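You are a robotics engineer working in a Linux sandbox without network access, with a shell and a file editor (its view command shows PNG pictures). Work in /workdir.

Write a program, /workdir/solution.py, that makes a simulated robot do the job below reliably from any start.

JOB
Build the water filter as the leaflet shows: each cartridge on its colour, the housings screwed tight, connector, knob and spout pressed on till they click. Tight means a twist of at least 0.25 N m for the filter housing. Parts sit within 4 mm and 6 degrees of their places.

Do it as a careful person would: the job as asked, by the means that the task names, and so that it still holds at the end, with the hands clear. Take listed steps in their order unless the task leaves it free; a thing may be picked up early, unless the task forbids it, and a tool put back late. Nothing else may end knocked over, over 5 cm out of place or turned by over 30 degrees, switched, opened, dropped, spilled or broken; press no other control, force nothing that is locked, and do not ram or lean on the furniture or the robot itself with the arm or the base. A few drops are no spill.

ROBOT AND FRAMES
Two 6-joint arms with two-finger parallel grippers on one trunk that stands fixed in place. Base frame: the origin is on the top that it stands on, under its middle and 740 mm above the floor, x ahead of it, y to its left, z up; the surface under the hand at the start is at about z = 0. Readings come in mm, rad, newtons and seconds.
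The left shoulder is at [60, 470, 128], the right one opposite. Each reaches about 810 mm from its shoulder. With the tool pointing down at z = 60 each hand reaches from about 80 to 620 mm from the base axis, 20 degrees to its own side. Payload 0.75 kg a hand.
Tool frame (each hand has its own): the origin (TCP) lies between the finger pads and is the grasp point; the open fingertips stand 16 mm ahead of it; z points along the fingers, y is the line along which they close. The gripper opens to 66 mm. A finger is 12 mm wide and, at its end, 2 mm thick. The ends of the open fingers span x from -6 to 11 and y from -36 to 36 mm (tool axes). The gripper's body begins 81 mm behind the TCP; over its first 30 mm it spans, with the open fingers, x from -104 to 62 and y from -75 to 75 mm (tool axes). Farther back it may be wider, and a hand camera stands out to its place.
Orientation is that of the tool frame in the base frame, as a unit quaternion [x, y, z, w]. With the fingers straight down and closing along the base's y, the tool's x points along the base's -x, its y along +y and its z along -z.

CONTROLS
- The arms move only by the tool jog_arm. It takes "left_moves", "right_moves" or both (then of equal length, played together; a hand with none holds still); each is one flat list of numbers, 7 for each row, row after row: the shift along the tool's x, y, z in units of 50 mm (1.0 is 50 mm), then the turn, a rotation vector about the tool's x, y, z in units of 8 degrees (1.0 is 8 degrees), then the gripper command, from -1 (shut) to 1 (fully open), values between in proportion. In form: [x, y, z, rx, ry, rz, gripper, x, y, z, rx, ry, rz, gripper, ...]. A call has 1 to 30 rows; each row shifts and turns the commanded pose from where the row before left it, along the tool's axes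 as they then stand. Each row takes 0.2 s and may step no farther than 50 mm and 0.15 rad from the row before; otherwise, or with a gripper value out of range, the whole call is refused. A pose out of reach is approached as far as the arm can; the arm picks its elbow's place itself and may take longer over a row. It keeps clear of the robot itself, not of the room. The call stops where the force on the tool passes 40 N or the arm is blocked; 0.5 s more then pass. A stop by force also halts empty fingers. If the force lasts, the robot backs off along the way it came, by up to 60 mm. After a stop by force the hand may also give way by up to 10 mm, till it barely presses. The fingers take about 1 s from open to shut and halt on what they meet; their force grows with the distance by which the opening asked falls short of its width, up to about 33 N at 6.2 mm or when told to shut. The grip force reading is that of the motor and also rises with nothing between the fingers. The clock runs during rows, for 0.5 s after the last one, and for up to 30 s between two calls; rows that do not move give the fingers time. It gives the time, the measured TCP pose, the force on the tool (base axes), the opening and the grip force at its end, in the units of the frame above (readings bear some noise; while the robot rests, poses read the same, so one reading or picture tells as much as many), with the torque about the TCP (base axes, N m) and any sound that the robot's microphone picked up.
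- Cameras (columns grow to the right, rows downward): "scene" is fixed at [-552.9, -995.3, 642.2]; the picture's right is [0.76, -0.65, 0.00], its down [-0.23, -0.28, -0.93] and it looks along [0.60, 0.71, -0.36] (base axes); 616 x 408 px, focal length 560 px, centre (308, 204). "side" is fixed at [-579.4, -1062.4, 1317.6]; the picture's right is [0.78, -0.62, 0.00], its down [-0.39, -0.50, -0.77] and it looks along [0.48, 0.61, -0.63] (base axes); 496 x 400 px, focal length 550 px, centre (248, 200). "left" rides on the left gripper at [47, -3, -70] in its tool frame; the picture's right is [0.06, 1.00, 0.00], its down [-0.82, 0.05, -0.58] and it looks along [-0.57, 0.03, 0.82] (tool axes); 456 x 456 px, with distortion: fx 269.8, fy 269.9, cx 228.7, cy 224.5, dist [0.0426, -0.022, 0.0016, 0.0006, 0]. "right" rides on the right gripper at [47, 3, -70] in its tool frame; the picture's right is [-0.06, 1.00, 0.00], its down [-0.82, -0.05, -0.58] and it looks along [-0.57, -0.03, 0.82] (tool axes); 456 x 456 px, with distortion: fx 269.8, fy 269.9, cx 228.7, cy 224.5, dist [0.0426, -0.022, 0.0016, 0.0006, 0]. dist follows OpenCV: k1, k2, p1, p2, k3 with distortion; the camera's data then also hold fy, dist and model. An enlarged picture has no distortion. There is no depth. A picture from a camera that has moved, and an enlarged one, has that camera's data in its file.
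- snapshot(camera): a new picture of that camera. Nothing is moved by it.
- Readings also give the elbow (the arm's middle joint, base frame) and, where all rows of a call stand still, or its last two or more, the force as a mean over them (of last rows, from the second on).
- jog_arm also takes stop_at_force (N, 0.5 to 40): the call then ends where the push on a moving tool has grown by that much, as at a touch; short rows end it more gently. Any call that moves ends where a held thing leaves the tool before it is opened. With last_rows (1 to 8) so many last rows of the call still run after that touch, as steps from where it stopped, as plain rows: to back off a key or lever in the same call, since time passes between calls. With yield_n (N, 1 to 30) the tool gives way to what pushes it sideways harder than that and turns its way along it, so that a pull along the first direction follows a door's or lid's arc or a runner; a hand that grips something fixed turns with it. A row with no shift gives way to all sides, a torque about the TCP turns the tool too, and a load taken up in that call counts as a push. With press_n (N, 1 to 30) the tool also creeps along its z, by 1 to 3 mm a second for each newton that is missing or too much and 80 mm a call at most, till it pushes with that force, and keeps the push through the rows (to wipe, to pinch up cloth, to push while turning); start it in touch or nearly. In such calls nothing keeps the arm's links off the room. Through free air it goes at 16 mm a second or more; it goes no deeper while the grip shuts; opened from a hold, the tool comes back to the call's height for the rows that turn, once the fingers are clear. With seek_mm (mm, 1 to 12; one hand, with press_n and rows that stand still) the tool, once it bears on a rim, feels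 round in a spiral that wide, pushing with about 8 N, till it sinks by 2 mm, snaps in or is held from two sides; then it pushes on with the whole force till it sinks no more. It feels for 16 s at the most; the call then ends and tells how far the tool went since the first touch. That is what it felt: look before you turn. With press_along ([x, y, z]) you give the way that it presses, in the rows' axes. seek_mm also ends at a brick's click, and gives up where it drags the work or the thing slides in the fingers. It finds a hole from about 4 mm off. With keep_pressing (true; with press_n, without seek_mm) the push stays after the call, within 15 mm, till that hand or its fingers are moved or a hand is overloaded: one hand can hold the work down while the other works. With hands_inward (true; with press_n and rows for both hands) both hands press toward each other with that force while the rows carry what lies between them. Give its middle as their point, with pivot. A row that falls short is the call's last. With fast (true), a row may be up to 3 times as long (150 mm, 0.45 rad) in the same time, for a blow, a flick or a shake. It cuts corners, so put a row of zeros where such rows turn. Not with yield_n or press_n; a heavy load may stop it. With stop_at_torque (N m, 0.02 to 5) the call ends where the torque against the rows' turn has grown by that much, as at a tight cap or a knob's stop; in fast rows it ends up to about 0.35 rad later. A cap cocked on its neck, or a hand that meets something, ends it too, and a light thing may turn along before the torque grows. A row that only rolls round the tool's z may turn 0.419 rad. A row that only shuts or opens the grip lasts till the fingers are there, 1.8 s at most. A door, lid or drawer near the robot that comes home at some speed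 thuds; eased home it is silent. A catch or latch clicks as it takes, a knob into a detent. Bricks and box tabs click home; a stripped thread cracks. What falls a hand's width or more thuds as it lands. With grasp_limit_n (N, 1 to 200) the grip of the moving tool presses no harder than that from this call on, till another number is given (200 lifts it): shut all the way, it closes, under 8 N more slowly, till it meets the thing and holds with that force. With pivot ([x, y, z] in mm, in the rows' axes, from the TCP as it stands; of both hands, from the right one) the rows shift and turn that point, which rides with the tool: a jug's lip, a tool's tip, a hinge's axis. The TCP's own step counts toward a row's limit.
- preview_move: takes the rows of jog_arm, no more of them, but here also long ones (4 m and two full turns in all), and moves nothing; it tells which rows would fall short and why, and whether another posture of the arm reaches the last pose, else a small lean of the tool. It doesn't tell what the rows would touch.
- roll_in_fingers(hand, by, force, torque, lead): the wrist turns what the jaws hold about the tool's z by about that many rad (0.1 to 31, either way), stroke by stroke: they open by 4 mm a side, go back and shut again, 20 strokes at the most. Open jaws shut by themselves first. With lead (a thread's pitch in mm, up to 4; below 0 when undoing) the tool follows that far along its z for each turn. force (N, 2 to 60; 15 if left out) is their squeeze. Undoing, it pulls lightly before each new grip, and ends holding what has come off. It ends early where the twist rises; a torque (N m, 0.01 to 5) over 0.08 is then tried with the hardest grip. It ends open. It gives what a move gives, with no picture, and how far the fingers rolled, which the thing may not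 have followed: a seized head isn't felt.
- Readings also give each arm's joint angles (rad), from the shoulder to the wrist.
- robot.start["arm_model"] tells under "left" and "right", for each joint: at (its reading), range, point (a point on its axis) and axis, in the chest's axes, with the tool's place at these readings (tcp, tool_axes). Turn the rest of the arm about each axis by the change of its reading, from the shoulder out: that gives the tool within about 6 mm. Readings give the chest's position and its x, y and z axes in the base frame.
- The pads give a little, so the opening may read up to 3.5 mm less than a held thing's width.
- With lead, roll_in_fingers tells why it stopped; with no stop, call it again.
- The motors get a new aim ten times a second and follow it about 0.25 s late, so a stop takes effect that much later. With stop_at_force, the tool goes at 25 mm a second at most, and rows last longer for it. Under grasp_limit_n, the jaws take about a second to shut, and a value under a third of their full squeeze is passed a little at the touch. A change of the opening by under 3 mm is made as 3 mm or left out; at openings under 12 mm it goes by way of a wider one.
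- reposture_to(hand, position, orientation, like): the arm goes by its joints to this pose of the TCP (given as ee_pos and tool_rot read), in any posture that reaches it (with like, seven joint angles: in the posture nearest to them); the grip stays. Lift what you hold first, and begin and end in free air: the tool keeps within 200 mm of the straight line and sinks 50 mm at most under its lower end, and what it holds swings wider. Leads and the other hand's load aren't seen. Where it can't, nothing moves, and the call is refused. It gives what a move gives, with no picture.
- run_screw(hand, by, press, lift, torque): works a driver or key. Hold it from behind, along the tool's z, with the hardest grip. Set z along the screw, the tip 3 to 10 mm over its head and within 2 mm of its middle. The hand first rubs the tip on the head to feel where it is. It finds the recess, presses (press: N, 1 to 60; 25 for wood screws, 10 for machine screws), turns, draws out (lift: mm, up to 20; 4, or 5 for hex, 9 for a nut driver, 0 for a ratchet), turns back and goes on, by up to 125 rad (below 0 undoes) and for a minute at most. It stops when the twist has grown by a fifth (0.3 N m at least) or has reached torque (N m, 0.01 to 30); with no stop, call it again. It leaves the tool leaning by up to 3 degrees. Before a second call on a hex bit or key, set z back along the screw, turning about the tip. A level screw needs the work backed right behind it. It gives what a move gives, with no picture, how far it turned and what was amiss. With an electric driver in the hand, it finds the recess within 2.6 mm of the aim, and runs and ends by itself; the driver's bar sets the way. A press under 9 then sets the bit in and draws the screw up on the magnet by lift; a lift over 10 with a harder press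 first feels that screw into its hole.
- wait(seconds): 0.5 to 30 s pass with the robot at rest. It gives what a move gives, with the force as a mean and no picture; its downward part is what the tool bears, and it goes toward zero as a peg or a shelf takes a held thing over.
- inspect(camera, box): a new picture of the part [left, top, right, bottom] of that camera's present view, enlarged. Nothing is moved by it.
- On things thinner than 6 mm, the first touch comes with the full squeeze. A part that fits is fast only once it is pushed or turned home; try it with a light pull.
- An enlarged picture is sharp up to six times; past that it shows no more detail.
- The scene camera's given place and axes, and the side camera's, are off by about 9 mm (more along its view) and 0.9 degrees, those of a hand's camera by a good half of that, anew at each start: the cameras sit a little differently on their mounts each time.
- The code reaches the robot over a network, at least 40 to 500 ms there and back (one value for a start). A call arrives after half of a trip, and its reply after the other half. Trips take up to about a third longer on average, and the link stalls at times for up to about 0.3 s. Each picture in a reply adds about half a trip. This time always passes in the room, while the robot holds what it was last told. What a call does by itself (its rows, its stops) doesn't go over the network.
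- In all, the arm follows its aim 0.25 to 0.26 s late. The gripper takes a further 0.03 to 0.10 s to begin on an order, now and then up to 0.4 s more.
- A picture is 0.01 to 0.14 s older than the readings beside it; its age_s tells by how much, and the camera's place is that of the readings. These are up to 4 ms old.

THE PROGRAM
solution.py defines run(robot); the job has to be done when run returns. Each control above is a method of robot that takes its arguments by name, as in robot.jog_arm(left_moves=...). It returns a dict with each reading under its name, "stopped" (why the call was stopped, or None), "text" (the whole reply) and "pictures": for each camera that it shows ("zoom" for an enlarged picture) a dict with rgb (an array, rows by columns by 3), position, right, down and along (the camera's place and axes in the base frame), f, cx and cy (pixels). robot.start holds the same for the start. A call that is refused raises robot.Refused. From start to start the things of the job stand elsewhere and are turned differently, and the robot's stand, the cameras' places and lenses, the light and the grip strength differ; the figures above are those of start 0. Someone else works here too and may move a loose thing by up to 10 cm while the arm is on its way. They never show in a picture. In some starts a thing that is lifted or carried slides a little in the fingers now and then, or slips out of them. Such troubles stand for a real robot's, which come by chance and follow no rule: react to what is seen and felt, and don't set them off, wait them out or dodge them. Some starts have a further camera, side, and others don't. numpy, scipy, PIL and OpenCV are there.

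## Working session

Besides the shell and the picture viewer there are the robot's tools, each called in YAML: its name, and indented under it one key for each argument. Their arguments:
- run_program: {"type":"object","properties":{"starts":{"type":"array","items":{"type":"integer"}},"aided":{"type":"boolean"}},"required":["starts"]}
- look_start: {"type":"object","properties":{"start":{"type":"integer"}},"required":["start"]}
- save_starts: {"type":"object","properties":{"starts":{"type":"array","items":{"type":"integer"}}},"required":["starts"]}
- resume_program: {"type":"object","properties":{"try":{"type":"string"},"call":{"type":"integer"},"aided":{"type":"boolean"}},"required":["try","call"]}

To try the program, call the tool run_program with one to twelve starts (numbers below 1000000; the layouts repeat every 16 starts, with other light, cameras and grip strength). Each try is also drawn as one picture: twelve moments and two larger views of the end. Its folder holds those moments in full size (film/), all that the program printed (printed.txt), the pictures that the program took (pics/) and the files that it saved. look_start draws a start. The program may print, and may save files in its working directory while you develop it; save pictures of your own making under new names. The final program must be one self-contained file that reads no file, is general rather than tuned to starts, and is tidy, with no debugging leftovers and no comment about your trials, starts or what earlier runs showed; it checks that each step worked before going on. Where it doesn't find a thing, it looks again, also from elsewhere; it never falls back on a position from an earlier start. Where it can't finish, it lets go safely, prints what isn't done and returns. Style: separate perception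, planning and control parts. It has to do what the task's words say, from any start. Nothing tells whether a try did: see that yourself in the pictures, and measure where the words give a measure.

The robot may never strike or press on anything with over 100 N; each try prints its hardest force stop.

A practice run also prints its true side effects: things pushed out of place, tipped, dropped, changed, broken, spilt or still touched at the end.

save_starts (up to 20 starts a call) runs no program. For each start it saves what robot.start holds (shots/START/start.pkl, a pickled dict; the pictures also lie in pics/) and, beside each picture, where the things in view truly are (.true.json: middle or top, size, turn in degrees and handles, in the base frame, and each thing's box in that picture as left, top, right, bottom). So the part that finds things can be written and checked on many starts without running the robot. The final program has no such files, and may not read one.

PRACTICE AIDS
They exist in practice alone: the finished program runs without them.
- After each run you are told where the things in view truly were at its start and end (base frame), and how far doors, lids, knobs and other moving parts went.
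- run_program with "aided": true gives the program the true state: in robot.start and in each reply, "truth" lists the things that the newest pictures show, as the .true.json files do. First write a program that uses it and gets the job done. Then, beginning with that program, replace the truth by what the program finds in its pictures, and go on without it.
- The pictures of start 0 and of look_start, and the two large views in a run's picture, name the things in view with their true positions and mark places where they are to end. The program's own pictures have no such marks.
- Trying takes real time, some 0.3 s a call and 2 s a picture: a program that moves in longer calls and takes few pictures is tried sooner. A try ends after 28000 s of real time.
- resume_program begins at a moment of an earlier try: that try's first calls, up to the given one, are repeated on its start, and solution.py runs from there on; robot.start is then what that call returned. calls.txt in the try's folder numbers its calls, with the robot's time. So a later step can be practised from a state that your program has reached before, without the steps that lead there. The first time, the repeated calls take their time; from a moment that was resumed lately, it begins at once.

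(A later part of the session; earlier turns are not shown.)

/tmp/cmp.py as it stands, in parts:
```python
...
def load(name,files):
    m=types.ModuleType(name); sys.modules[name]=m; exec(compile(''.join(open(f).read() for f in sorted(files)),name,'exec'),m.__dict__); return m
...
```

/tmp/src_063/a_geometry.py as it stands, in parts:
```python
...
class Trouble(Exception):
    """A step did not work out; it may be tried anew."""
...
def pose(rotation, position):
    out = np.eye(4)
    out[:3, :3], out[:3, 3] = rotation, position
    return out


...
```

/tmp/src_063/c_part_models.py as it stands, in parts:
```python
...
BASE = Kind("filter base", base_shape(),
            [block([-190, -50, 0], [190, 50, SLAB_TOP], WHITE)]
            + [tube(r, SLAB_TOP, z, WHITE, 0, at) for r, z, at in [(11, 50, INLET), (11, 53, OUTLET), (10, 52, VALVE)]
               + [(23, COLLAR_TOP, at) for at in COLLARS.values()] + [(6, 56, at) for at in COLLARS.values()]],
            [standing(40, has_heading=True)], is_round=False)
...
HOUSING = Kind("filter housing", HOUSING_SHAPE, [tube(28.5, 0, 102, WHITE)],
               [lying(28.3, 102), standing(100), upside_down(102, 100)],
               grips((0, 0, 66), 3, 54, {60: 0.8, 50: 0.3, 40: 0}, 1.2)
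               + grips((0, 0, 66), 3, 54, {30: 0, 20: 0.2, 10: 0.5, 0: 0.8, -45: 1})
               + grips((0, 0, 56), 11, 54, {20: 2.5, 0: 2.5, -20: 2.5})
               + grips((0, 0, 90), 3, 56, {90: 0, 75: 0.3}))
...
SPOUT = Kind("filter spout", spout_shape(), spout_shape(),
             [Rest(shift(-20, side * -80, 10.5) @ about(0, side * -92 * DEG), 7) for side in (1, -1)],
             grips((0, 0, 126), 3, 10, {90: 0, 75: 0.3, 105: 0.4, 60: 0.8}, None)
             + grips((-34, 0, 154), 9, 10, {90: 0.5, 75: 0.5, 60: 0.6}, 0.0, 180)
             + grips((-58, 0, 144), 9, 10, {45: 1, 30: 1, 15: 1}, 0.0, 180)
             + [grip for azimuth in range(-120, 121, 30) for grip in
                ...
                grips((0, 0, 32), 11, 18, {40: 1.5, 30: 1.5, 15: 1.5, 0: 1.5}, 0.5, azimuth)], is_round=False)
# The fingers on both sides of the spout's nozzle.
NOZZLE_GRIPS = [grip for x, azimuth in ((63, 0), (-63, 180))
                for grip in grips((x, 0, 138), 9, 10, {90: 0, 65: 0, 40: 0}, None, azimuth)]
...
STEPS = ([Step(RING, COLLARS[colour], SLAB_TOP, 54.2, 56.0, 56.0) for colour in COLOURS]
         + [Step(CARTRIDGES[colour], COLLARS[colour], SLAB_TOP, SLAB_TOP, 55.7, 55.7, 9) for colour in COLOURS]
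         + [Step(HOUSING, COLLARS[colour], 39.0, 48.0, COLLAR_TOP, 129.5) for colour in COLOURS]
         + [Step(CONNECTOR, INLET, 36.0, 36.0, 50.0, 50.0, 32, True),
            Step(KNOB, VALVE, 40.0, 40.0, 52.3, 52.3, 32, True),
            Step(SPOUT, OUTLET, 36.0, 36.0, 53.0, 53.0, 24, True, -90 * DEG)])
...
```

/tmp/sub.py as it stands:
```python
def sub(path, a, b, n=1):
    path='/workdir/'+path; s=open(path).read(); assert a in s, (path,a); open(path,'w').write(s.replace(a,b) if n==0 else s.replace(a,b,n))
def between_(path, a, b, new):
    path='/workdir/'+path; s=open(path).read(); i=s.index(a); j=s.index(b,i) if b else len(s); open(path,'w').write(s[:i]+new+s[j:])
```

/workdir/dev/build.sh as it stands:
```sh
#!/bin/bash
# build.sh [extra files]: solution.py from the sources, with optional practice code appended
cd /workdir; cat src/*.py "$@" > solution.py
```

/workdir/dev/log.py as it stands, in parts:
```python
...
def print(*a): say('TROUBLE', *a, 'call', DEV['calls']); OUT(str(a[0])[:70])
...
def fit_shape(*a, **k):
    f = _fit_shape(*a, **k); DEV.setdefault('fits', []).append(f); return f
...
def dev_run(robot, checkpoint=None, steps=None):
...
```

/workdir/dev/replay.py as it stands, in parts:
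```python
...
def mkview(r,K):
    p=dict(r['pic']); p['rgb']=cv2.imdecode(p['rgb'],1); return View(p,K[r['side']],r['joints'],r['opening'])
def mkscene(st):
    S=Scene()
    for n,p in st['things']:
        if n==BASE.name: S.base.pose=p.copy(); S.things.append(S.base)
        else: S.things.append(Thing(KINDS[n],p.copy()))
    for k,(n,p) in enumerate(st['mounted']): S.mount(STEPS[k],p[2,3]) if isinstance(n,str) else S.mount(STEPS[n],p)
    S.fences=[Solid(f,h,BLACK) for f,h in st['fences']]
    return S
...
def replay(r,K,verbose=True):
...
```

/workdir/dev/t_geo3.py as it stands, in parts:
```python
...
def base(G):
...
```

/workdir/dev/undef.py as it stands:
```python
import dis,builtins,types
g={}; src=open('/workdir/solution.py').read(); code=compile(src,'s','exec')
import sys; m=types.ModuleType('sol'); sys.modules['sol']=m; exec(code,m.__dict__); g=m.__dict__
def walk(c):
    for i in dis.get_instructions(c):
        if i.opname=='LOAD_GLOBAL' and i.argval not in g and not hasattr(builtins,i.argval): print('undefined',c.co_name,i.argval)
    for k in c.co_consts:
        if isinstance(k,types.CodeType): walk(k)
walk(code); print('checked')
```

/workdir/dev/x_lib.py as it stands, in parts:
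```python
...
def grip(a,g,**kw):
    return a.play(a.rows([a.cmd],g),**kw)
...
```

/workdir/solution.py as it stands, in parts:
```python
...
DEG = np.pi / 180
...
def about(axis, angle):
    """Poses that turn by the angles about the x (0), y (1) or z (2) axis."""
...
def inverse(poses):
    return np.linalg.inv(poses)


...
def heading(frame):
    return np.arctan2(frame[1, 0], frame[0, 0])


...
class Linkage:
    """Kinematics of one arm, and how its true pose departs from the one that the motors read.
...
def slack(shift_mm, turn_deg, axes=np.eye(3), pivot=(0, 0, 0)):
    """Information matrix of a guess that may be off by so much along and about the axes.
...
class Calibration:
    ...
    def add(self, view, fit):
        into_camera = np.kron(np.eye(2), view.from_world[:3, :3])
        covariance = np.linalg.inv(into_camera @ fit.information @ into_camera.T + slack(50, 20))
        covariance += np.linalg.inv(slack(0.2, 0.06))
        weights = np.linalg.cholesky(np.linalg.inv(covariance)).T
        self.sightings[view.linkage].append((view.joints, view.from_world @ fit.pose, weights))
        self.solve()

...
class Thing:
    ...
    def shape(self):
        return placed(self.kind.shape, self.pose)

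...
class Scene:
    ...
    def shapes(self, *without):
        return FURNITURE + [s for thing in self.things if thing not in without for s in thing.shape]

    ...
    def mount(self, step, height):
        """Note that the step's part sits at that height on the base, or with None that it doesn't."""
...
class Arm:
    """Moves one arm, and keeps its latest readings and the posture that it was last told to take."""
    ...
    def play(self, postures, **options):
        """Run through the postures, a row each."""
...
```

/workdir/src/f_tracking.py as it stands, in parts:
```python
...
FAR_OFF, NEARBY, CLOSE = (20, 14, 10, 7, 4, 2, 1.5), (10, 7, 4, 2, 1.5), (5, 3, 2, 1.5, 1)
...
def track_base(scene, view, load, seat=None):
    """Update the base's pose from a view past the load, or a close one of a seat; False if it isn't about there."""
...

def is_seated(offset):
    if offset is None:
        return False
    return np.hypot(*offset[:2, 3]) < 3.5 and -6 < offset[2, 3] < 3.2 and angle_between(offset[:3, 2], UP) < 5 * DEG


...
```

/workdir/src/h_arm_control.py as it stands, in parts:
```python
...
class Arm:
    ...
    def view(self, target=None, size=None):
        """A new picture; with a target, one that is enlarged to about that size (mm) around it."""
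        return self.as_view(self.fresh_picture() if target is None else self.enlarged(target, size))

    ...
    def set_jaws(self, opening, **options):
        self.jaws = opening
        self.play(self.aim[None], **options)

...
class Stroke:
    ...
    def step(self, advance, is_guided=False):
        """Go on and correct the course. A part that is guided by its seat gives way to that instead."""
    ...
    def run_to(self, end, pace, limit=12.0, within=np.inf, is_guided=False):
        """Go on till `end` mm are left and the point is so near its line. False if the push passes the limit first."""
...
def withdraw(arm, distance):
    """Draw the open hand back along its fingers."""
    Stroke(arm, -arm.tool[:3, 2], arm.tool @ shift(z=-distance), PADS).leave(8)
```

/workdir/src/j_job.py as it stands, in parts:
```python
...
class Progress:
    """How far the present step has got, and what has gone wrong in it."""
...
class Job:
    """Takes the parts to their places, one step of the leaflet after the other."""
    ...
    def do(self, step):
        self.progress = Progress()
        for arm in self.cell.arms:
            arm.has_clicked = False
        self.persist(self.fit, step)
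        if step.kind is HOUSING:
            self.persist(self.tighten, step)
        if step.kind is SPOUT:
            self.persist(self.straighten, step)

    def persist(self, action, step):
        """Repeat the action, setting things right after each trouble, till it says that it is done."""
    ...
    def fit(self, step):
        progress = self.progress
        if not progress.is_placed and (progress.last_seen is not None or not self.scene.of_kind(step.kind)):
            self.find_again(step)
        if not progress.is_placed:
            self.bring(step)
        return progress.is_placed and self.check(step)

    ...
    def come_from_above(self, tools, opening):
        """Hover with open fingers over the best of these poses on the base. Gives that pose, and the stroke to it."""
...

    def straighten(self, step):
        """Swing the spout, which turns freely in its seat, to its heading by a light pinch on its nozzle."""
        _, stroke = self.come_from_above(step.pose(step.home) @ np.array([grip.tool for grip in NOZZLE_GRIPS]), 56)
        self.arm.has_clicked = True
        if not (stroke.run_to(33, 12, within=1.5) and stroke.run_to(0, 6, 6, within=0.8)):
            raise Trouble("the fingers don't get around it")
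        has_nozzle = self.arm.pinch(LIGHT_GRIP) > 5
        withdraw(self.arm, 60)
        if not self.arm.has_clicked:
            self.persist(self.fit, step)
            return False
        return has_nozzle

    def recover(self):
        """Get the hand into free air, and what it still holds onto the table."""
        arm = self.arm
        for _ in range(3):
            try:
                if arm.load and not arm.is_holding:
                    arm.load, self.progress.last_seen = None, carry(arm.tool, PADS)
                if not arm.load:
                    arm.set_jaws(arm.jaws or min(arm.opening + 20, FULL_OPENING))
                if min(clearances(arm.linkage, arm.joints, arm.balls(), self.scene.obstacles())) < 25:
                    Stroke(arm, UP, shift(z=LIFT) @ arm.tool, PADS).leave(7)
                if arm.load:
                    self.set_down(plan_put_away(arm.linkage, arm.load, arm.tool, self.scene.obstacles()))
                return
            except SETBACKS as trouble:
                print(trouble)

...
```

View /tmp/m.png

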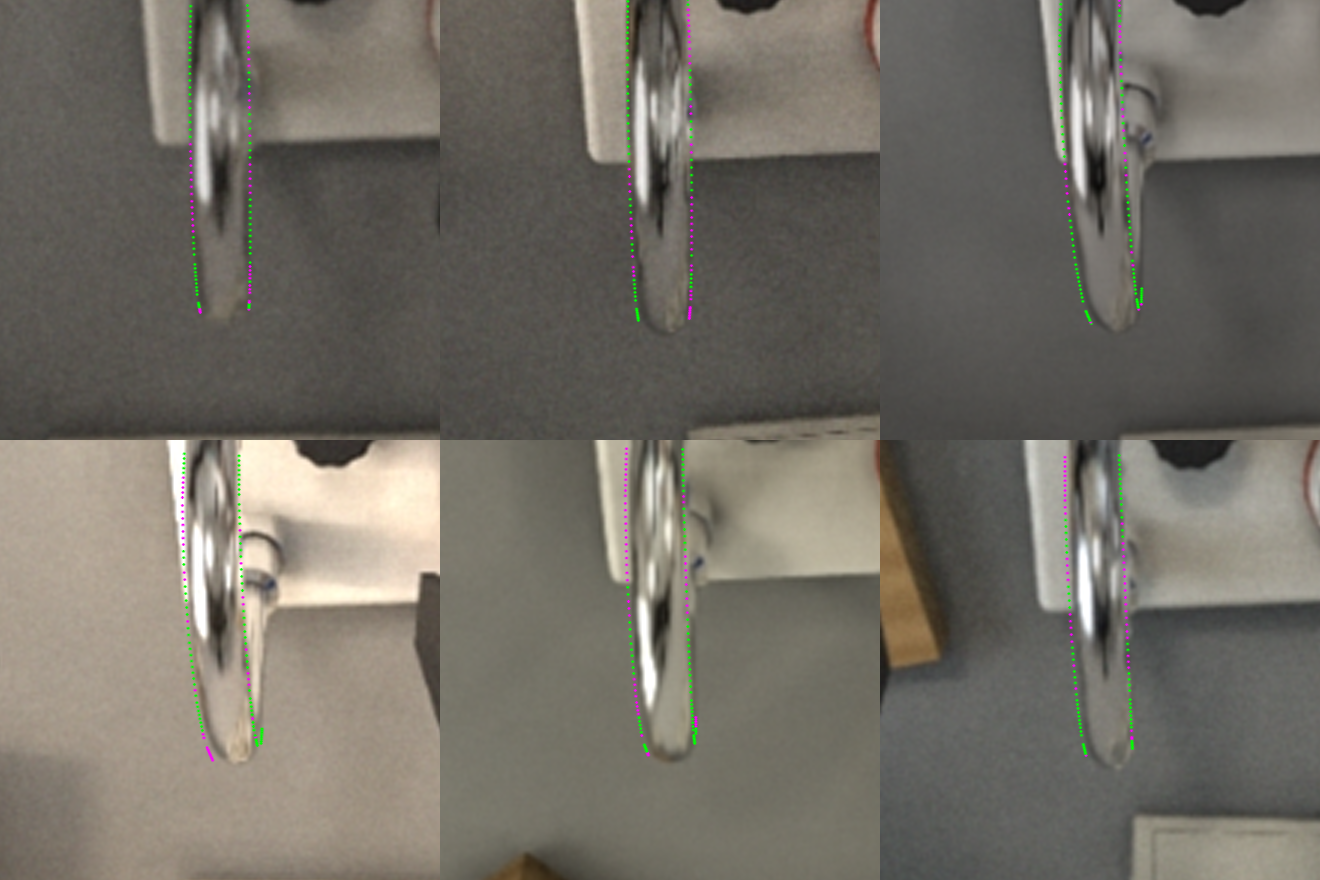

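```bash
cd /workdir; cp /tmp/src_063/h_arm_control.py src/h_arm_control.py; cp /tmp/src_063/j_job.py src/j_job.py; python3 - <<'E'
exec(open('/tmp/sub.py').read())
between_('src/j_job.py','    def straighten(self, step):','    def recover(self):','''    def straighten(self, step):
        """See that the spout points the right way. If not, swing it there by closing the fingers on its nozzle."""
        _, stroke = self.come_from_above(step.pose(step.home) @ np.array([grip.tool for grip in NOZZLE_GRIPS]), 56)
        arm = self.arm
        if is_in_line(self.scene, step, arm.view()):
            return True
        arm.has_clicked = True
        try:
            if not (stroke.run_to(33, 12, within=1.5) and stroke.run_to(0, 6, 6, within=0.5)):
                raise Trouble("the fingers don't get around it")
            arm.set_jaws(0)
            has_nozzle = arm.opening > 5
            arm.set_jaws(40)
            withdraw(arm, 60)
        finally:
            # Swinging makes it pop out of its catch, into which it has to snap again.
            if not arm.has_clicked:
                self.unseat(step, np.eye(4))
        return has_nozzle and arm.has_clicked

''')
sub('src/j_job.py','''        self.persist(self.fit, step)
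        if step.kind is HOUSING:
            self.persist(self.tighten, step)
        if step.kind is SPOUT:
            self.persist(self.straighten, step)
''','''        self.persist(self.fit_spout if step.kind is SPOUT else self.fit, step)
        if step.kind is HOUSING:
            self.persist(self.tighten, step)
''')
E
sed -n '/    def do(self/,/    def bring/p' src/j_job.py
```

```text
    def do(self, step):
        self.progress = Progress()
        for arm in self.cell.arms:
            arm.has_clicked = False
        self.persist(self.fit_spout if step.kind is SPOUT else self.fit, step)
        if step.kind is HOUSING:
            self.persist(self.tighten, step)

    def persist(self, action, step):
        """Repeat the action, setting things right after each trouble, till it says that it is done."""
        for _ in range(ATTEMPTS):
            try:
                if action(step):
                    return
            except SETBACKS as trouble:
                print(f"{step.kind.name}: {trouble}")
                self.recover()
        raise Trouble(f"the {step.kind.name} didn't get into its place")

    def fit(self, step):
        progress = self.progress
        if not progress.is_placed and (progress.last_seen is not None or not self.scene.of_kind(step.kind)):
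            self.find_again(step)
        if not progress.is_placed:
            self.bring(step)
        return progress.is_placed and self.check(step)

    def find_again(self, step):
        """Look for a lost part: by turns near where it was and all over the table, and else at its seat."""
        progress = self.progress
        progress.searches += 1
        near, progress.last_seen = progress.last_seen if progress.searches % 2 else None, None
        progress.misplaced = self.cell.search(step.kind, near)
        if progress.misplaced and near is not None and np.linalg.norm(progress.misplaced.middle - near) > 20:
            progress.failures.clear()
        progress.is_placed = not progress.misplaced and self.look_at_seat(step, step.rest) is not None

    def bring(self, step):
```

```bash
cd /workdir; cp /tmp/src_063/j_job.py src/j_job.py; python3 - <<'E'
exec(open('/tmp/sub.py').read())
between_('src/j_job.py','    def straighten(self, step):','    def recover(self):','''    def straighten(self, step):
        """See that the spout points the right way. If not, swing it there by closing the fingers on its nozzle."""
        if not (self.progress.is_placed or self.fit(step)):
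            return False
        _, stroke = self.come_from_above(step.pose(step.home) @ np.array([grip.tool for grip in NOZZLE_GRIPS]), 56)
        arm, scene = self.arm, self.scene
        if is_in_line(scene, step, arm.view()):
            return True
        arm.has_clicked = True
        try:
            if not (stroke.run_to(33, 12, within=1.5) and stroke.run_to(0, 6, 6, within=0.5)):
                raise Trouble("the fingers don't get around it")
            arm.set_jaws(0)
            has_nozzle = arm.opening > 5
            arm.set_jaws(40)
            withdraw(arm, 60)
        finally:
            # The swing pops it out of its catch. Unless it snaps in again, it has to be put in anew.
            if not arm.has_clicked:
                self.start_afresh()
                scene.mount(step, None)
                scene.things.append(Thing(SPOUT, scene.base.pose @ step.pose(step.home)))
        return has_nozzle and arm.has_clicked

''')
sub('src/j_job.py','''    def do(self, step):
        self.progress = Progress()
        for arm in self.cell.arms:
            arm.has_clicked = False
''','''    def start_afresh(self):
        self.progress = Progress()
        for arm in self.cell.arms:
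            arm.has_clicked = False

    def do(self, step):
        self.start_afresh()
''')
sub('src/f_tracking.py','''def is_seated(offset):''','''def is_in_line(scene, step, view):
    """Whether a view from above shows the seated spout with its nozzle where it belongs."""
    scene.mount(step, None)
    sees_base, seat = track_base(scene, view, None), scene.base.pose @ step.pose(step.home)
    fits = [fit_shape([view], NOZZLE_SHAPE, seat @ about(2, angle * DEG), slack(0.3, (0.15, 0.15, 3)), scene.shapes(),
                      CLOSE[1:]) for angle in range(-24, 25, 2)]
    scene.mount(step, step.home)
    best = max(fits, key=lambda fit: fit.score)
    return sees_base and best.score > 0.45 and abs(heading(inverse(seat) @ best.pose)) < 3 * DEG


def is_seated(offset):''')
sub('src/c_part_models.py','''# The fingers on both sides of the spout's nozzle.
''','''NOZZLE_SHAPE = SPOUT.shape[-5:]
# The fingers on both sides of the spout's nozzle.
''')
E
cd dev; python3 -c "
exec(open('/workdir/dev/replay.py').read().split('if __name__')[0])
print(len(SPOUT.shape))
data=pickle.load(open('/tmp/straight.pkl','rb')); step=STEPS[11]; seen=set()
for name,r,e,m in data:
    if name in seen or not r['uses']: continue
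    seen.add(name); T=r['truth']; tb=[x for x in T if x['name']==BASE.name]; ts=[x for x in T if x['name']==SPOUT.name]
    L=Linkage(r['side'],m); L.errors=e; L.calibrated=True
    S=mkscene(r['uses'][0][1]); v=mkview(r,{r['side']:L}); track_base(S,v,None)
    print(name[-6:], ts[0]['yaw']-tb[0]['yaw'], is_in_line(S,step,v), end='; ')
"
cd ..; cat > dev/multi2.py <<'E'
"""multi2.py LIGHT RUN:CALL ... : only the straightening; with LIGHT=1 the first pinch is a light one, which leaves the spout loose"""
import sys,base64,subprocess
cases=[]
for a in sys.argv[2:]:
    run,call=a.split(':'); t=[float(l.split()[1]) for l in open(f'/workdir/runs/{run}/calls.txt') if l.split()[0]==call][0]
    cases.append((t,base64.b64encode(open(f'/workdir/runs/{run}/ck12.pkl','rb').read()).decode()))
open('/tmp/tail.py','w').write('''
CASES=%r
LIGHT=[%s]
_set_jaws=Arm.set_jaws
def set_jaws(self, opening):
    if LIGHT[0]==1 and opening==0: LIGHT[0]=2; self.jaws=0; return self.play(self.aim[None], grasp_limit_n=4)
    if LIGHT[0]==2: LIGHT[0]=0; self.jaws=opening; return self.play(self.aim[None], grasp_limit_n=200)
    _set_jaws(self, opening)
Arm.set_jaws=set_jaws
def do(self, step):
    self.cell.parked=set()
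    for a in self.cell.arms: a.aim, a.aim_is_known, a.jaws = a.joints, False, a.opening
    self.progress = Progress(is_placed=True); self.persist(self.straighten, step)
Job.do=do
def run(robot):
    t,ck=min(CASES,key=lambda c:abs(c[0]-robot.start['t']))
    dev_run(robot, ck, [11])
''' % (cases,sys.argv[1]))
subprocess.run('cd /workdir; dev/build.sh dev/log.py /tmp/tail.py; python3 -m py_compile solution.py; rm -rf __pycache__',shell=True); print([c[0] for c in cases])
E
python3 dev/multi2.py 1 064_start117:1137; python3 dev/undef.py
```

```text
11
art100 -1.0 True; art101 -2.0 True; art102 -1.0 True; art103 -2.0 True; art104 2.0 True; art105 -1.0 True; art109 2.0 True; art110 -2.0 True; tart96 -7.0 False; tart97 0.0 True; tart98 1.0 True; tart99 1.0 True; art115 1.0 True; art117 -7.0 False; art119 0.0 True; art121 0.0 True; art125 1.0 True; art126 -2.0 True; art127 2.0 True; art130 2.0 True; art131 -1.0 True; art133 -1.0 True; art138 1.0 True; art140 -2.0 True; art117 -7.0 False; art126 -2.0 True; art130 1.0 True; [1699.5]
checked
```

resume_program:
  try: "064_start117"
  call: 1137
  aided: true

```text
start 117: the program ran to its end; ended at 1853 s after 116 calls; force stops 0; side effects: none; picture: runs/068_start117/film.png
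truly, at the start (base frame, mm): filter base middle [238.0, 85.0, 29.0], turned 48.0 degrees; sealing ring middle [262.0, 341.0, 17.0], turned -98.0 degrees; sediment cartridge middle [210.0, 469.0, 48.0], turned 15.0 degrees; sealing ring middle [351.0, 328.0, 17.0], turned -98.0 degrees; carbon cartridge middle [460.0, 81.0, 48.0], turned 82.0 degrees; sealing ring middle [440.0, 315.0, 17.0], turned -98.0 degrees; mineral cartridge middle [148.0, 316.0, 48.0], turned 38.0 degrees; filter housing middle [247.0, -386.0, 28.0], turned -150.0 degrees; filter housing middle [384.0, -185.0, 28.0], turned 20.0 degrees; filter housing middle [189.0, -168.0, 28.0], turned -96.0 degrees; hose connector middle [460.0, -311.0, 10.0], turned -59.0 degrees; flow knob middle [468.0, -381.0, 11.0], turned -42.0 degrees; filter spout middle [322.0, -324.0, 85.0], turned -30.0 degrees; spout holder middle [295.0, -292.0, 13.0], turned -89.0 degrees; filter leaflet middle [611.0, 47.0, 133.0], turned -91.0 degrees; ribbed board middle [351.0, 328.0, 7.0], turned -98.0 degrees
truly, at the end (base frame, mm): filter base middle [238.0, 85.0, 29.0], turned 48.0 degrees; sealing ring middle [226.0, 71.0, 37.0], turned 116.0 degrees; sediment cartridge middle [168.0, 8.0, 82.0], turned -72.0 degrees; sealing ring middle [283.0, 134.0, 37.0], turned 115.0 degrees; carbon cartridge middle [226.0, 71.0, 82.0], turned 25.0 degrees; sealing ring middle [169.0, 8.0, 37.0], turned -19.0 degrees; mineral cartridge middle [282.0, 133.0, 82.0], turned 85.0 degrees; filter housing middle [168.0, 7.0, 90.0], turned -30.0 degrees; filter housing middle [282.0, 133.0, 90.0], turned -78.0 degrees; filter housing middle [225.0, 70.0, 90.0], turned -47.0 degrees; hose connector middle [126.0, -39.0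, 61.0], turned -53.0 degrees; flow knob middle [347.0, 169.0, 51.0], turned -68.0 degrees; filter spout middle [355.0, 197.0, 116.0], turned 47.0 degrees; blue cross handle middle [265.0, -605.0, 14.0], turned -30.0 degrees; valve shroud middle [370.0, -595.0, 14.0], turned -90.0 degrees; red cross handle middle [265.0, -505.0, 14.0], turned -70.0 degrees
DONE calls 1278 real 195
```

```bash
cd /workdir; grep -a -v " adv" runs/068_start117/trace.txt | cut -c1-240; python3 dev/multi2.py 0 064_start117:1137
```

```text
! STEP 11 call 1167 t 1701 real 4
  > straighten 1167
   view #0 vs reading [-0.03, 0.12, -0.11]
   track_base #0 True 0.72/0.72/77 0.70/0.69/81 d[-0.3  0.4  0.5] r[ 0.1  0.2 -0. ] at [238.1  85.1  27.2] TRUE [238.  85.  29.] y48 t0 z[0.0, 58.0]
   view #1 vs reading [0.15, 0.13, -0.08]
   track_base #1 True 0.82/0.71/71 0.82/0.71/71 d[-0.  -0.4  0.6] r[-0.3  0.2 -0.2] at [238.2  84.8  27.8] TRUE [238.  85.  29.] y48 t0 z[0.0, 58.0]
!   HEARD pop call 1194
  > straighten 1199
!  plan filter spout at [347. 205.] L slope 90 cost 0.2   
  > pick 1199
  > approach 1199
   view #2 vs reading [0.09, 0.03, -0.43]
   track #2 True 0.73/0.01/73 d[-2.1  1.4 -0.4] r[1.1 1.2 1.5] at [347.4 205.  148.8] TRUE [357. 196. 116.] y47 t2 z[35.0, 197.0]
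   view #3 vs reading [0.22, -0.18, 0.05]
   track #3 True 0.77/-0.03/118 d[-2.   0.9 -0.3] r[ 0.4  1.2 -0.4] at [347.7 204.8 148. ] TRUE [357. 196. 116.] y47 t2 z[35.0, 197.0]
!   picked w8.8 grip 33.3
  > insert 1223
  > hover 1223
   view #4 vs reading [-0.28, -0.36, -0.6]
   track_base #4 True 0.77/0.73/79 0.66/0.73/86 d[-0.9  0.4  1.3] r[0.1 0.4 0.1] at [237.6  85.2  29.1] TRUE [238.  85.  29.] y48 t0 z[0.0, 58.0]
   view #5 vs reading [0.09, 0.09, 0.02]
   view #6 vs reading [0.28, -0.09, -0.02]
!   witness [5, 6] True base 0.92/93 0.79/100 best 0.78/166 d[ 4.5 -2.2  6.7] r[ 0.4 -1.1  0.6] yaw 48.4 base yaw 47.9 tilt 1.6 TRUE [358. 195. 194.] y47 t1 z[114.0, 273.0]
   view #7 vs reading [0.01, -0.0, 0.02]
   track_base #7 True 0.72/0.76/115 d[0.2 0.1 0.1] r[-0.1 -0.   0. ] at [237.8  85.3  29.2] TRUE [238.  85.  29.] y48 t0 z[0.0, 58.0]
   view #8 vs reading [0.21, -0.06, 0.26]
   view #9 vs reading [0.51, 0.14, 0.14]
!   witness [8, 9] True base 0.81/108 0.88/117 best 0.81/202 d[-1.2  0.1 -1.9] r[0.2 0.7 0. ] yaw 47.9 base yaw 48.0 tilt 1.1 TRUE [354. 197. 139.] y47 t1 z[59.0, 219.0]
  > enter 1247
!   HEARD snap call 1268
!   enter True left 1.0 push 0 call 1269
  > let_go 1269
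   view #10 vs reading [0.02, -0.5, -0.12]
   track_base #10 True 0.73/0.74/80 0.71/0.74/81 d[ 0.7 -0.1 -1.5] r[ 0.3 -0.1  0.1] at [238.4  85.1  27.7] TRUE [238.  85.  29.] y48 t0 z[0.0, 58.0]
   view #11 vs reading [-0.08, -0.44, -0.24]
   track_base #11 True 0.76/0.74/73 0.66/0.74/76 d[-0.1  0.2  0.1] r[-0.  -0.  -0.2] at [238.3  85.3  27.8] TRUE [238.  85.  29.] y48 t0 z[0.0, 58.0]
! END call 1278 t 1845 real 195
! FINAL base [238.0, 85.0, 29.0] 48.0 housing [-105.   -0.   90.] y-78 t0; housing [65. -1. 90.] y-126 t0; housing [-20.  -0.  90.] y-95 t0; connector [-167.    0.   61.] y-101 t0; knob [135. -25.  51.] y-116 t0; spout [162. -12. 116.] y-1 
[1699.5]
```

resume_program:
  try: "064_start117"
  call: 1137
  aided: true

```text
start 117: the program ran to its end; ended at 1740 s after 31 calls; force stops 0; side effects: none; picture: runs/069_start117/film.png
truly, at the start (base frame, mm): filter base middle [238.0, 85.0, 29.0], turned 48.0 degrees; sealing ring middle [262.0, 341.0, 17.0], turned -98.0 degrees; sediment cartridge middle [210.0, 469.0, 48.0], turned 15.0 degrees; sealing ring middle [351.0, 328.0, 17.0], turned -98.0 degrees; carbon cartridge middle [460.0, 81.0, 48.0], turned 82.0 degrees; sealing ring middle [440.0, 315.0, 17.0], turned -98.0 degrees; mineral cartridge middle [148.0, 316.0, 48.0], turned 38.0 degrees; filter housing middle [247.0, -386.0, 28.0], turned -150.0 degrees; filter housing middle [384.0, -185.0, 28.0], turned 20.0 degrees; filter housing middle [189.0, -168.0, 28.0], turned -96.0 degrees; hose connector middle [460.0, -311.0, 10.0], turned -59.0 degrees; flow knob middle [468.0, -381.0, 11.0], turned -42.0 degrees; filter spout middle [322.0, -324.0, 85.0], turned -30.0 degrees; spout holder middle [295.0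, -292.0, 13.0], turned -89.0 degrees; filter leaflet middle [611.0, 47.0, 133.0], turned -91.0 degrees; ribbed board middle [351.0, 328.0, 7.0], turned -98.0 degrees
truly, at the end (base frame, mm): filter base middle [238.0, 85.0, 29.0], turned 48.0 degrees; sealing ring middle [226.0, 71.0, 37.0], turned 116.0 degrees; sediment cartridge middle [168.0, 8.0, 82.0], turned -72.0 degrees; sealing ring middle [283.0, 134.0, 37.0], turned 115.0 degrees; carbon cartridge middle [226.0, 71.0, 82.0], turned 25.0 degrees; sealing ring middle [169.0, 8.0, 37.0], turned -19.0 degrees; mineral cartridge middle [282.0, 133.0, 82.0], turned 85.0 degrees; filter housing middle [168.0, 7.0, 90.0], turned -30.0 degrees; filter housing middle [282.0, 133.0, 90.0], turned -78.0 degrees; filter housing middle [225.0, 70.0, 90.0], turned -47.0 degrees; hose connector middle [126.0, -39.0, 61.0], turned -53.0 degrees; flow knob middle [347.0, 169.0, 51.0], turned -68.0 degrees; filter spout middle [355.0, 197.0, 116.0], turned 46.0 degrees; blue cross handle middle [265.0, -605.0, 14.0], turned -30.0 degrees; red cross handle middle [265.0, -505.0, 14.0], turned -70.0 degrees; valve shroud middle [370.0, -595.0, 14.0], turned -90.0 degrees
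DONE calls 1193 real 31
```

```bash
cd /workdir; grep -a "HEARD\|FINAL" runs/069_start117/trace.txt | cut -c1-260; dev/build.sh; python3 dev/undef.py; awk 'length>120' solution.py | wc -l; python3 -m pyflakes solution.py 2>&1 | head; diff /tmp/final_063.py solution.py; grep -n "open(\|pickle\|truth" solution.py; head -30 solution.py
```

```text
!   HEARD pop call 1188
!   HEARD snap call 1189
! FINAL base [238.0, 85.0, 29.0] 48.0 housing [-105.   -0.   90.] y-78 t0; housing [65. -1. 90.] y-126 t0; housing [-20.  -0.  90.] y-95 t0; connector [-167.    0.   61.] y-101 t0; knob [135. -25.  51.] y-116 t0; spout [162. -12. 116.] y-2 t0
checked
0
python3.13: No module named pyflakes
491a492
> NOZZLE_SHAPE = SPOUT.shape[-5:]
1268c1269
< def fit_seat(scene, view, seat, others, reaches):
---
> def fit_seat(scene, view, seat, others):
1272c1273
<     return judge(base.kind, [view], base.pose, prior, others, reaches)
---
>     return judge(base.kind, [view], base.pose, prior, others, CLOSE)
1292c1293
<         fit = fit_seat(scene, view, seat, others, CLOSE)
---
>         fit = fit_seat(scene, view, seat, others)
1354a1356,1372
> def line_up(base, view, seat, others):
>     """Move a view, whose camera may point some degrees off, to show the seat where it is; False if it can't be."""
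> 
>     def fit_from(way):
>         swung = view.pose @ pose(turn(way), 0) @ view.from_world
>         start, point = swung @ base.pose, carry(swung, seat)
>         prior = slack(3, 1.5, pivot=point - start[:3, 3]) + keep_depth(view, point, start, 2)
>         return fit_shape([view], base.kind.shape, start, prior, others, NEARBY)
> 
>     best = fit_from(np.zeros(3))
>     for ways in (circle(1.7 * DEG, 0, 6), circle(3.3 * DEG, 0, 12)):
>         if best.score < 0.7:
>             best = max(best, *map(fit_from, ways), key=lambda fit: fit.score)
>     view.move(base.pose @ inverse(best.pose))
>     return best.score > 0.45
> 
> 
1359,1361c1377
<         fit = fit_seat(scene, view, seat, around_base(scene, tool, load), NEARBY)
<         if fit.score > 0.45:
<             view.move(scene.base.pose @ inverse(fit.pose))
---
>     views = [view for view in views if line_up(scene.base, view, seat, around_base(scene, tool, load))]
1386a1403,1413
> def is_in_line(scene, step, view):
>     """Whether a view from above shows the seated spout with its nozzle where it belongs."""
>     scene.mount(step, None)
>     sees_base, seat = track_base(scene, view, None), scene.base.pose @ step.pose(step.home)
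>     fits = [fit_shape([view], NOZZLE_SHAPE, seat @ about(2, angle * DEG), slack(0.3, (0.15, 0.15, 3)), scene.shapes(),
>                       CLOSE[1:]) for angle in range(-24, 25, 2)]
>     scene.mount(step, step.home)
>     best = max(fits, key=lambda fit: fit.score)
>     return sees_base and best.score > 0.45 and abs(heading(inverse(seat) @ best.pose)) < 3 * DEG
> 
> 
2237c2264
<     def do(self, step):
---
>     def start_afresh(self):
2240a2268,2270
> 
>     def do(self, step):
>         self.start_afresh()
2591c2621,2623
<         """Swing the spout, which turns freely in its seat, to its heading by closing the fingers on its nozzle."""
---
>         """See that the spout points the right way. If not, swing it there by closing the fingers on its nozzle."""
>         if not (self.progress.is_placed or self.fit(step)):
>             return False
2593,2599c2625,2642
<         if not (stroke.run_to(33, 12, within=1.5) and stroke.run_to(0, 6, 6, within=0.5)):
<             raise Trouble("the fingers don't get around it")
<         self.arm.set_jaws(0)
<         has_nozzle = self.arm.opening > 5
<         self.arm.set_jaws(40)
<         withdraw(self.arm, 60)
<         return has_nozzle
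---
>         arm, scene = self.arm, self.scene
>         if is_in_line(scene, step, arm.view()):
>             return True
>         arm.has_clicked = True
>         try:
>             if not (stroke.run_to(33, 12, within=1.5) and stroke.run_to(0, 6, 6, within=0.5)):
>                 raise Trouble("the fingers don't get around it")
>             arm.set_jaws(0)
>             has_nozzle = arm.opening > 5
>             arm.set_jaws(40)
>             withdraw(arm, 60)
>         finally:
>             # The swing pops it out of its catch. Unless it snaps in again, it has to be put in anew.
>             if not arm.has_clicked:
>                 self.start_afresh()
>                 scene.mount(step, None)
>                 scene.things.append(Thing(SPOUT, scene.base.pose @ step.pose(step.home)))
>         return has_nozzle and arm.has_clicked
"""Builds the water filter: rings, cartridges, housings, connector, knob and spout.

Lengths are in mm, angles in rad, poses are 4 x 4 matrices in the base frame.
The file has five parts: geometry, models, perception, planning and control.
"""
import functools
import itertools
import re
from dataclasses import dataclass, field, replace

import cv2
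import numpy as np
from scipy.linalg import block_diag
from scipy.optimize import least_squares
from scipy.spatial.transform import Rotation

# ======================================================================
# Geometry
# ======================================================================

UP = np.array([0.0, 0.0, 1.0])
DEG = np.pi / 180


class Trouble(Exception):
    """A step did not work out; it may be tried anew."""


class OutOfReach(Trouble):
    """The arm can't go where it should."""
```

```bash
cp /workdir/solution.py /tmp/final_070.py; cp -r /workdir/src /tmp/src_070
```

```text
(no output)
```

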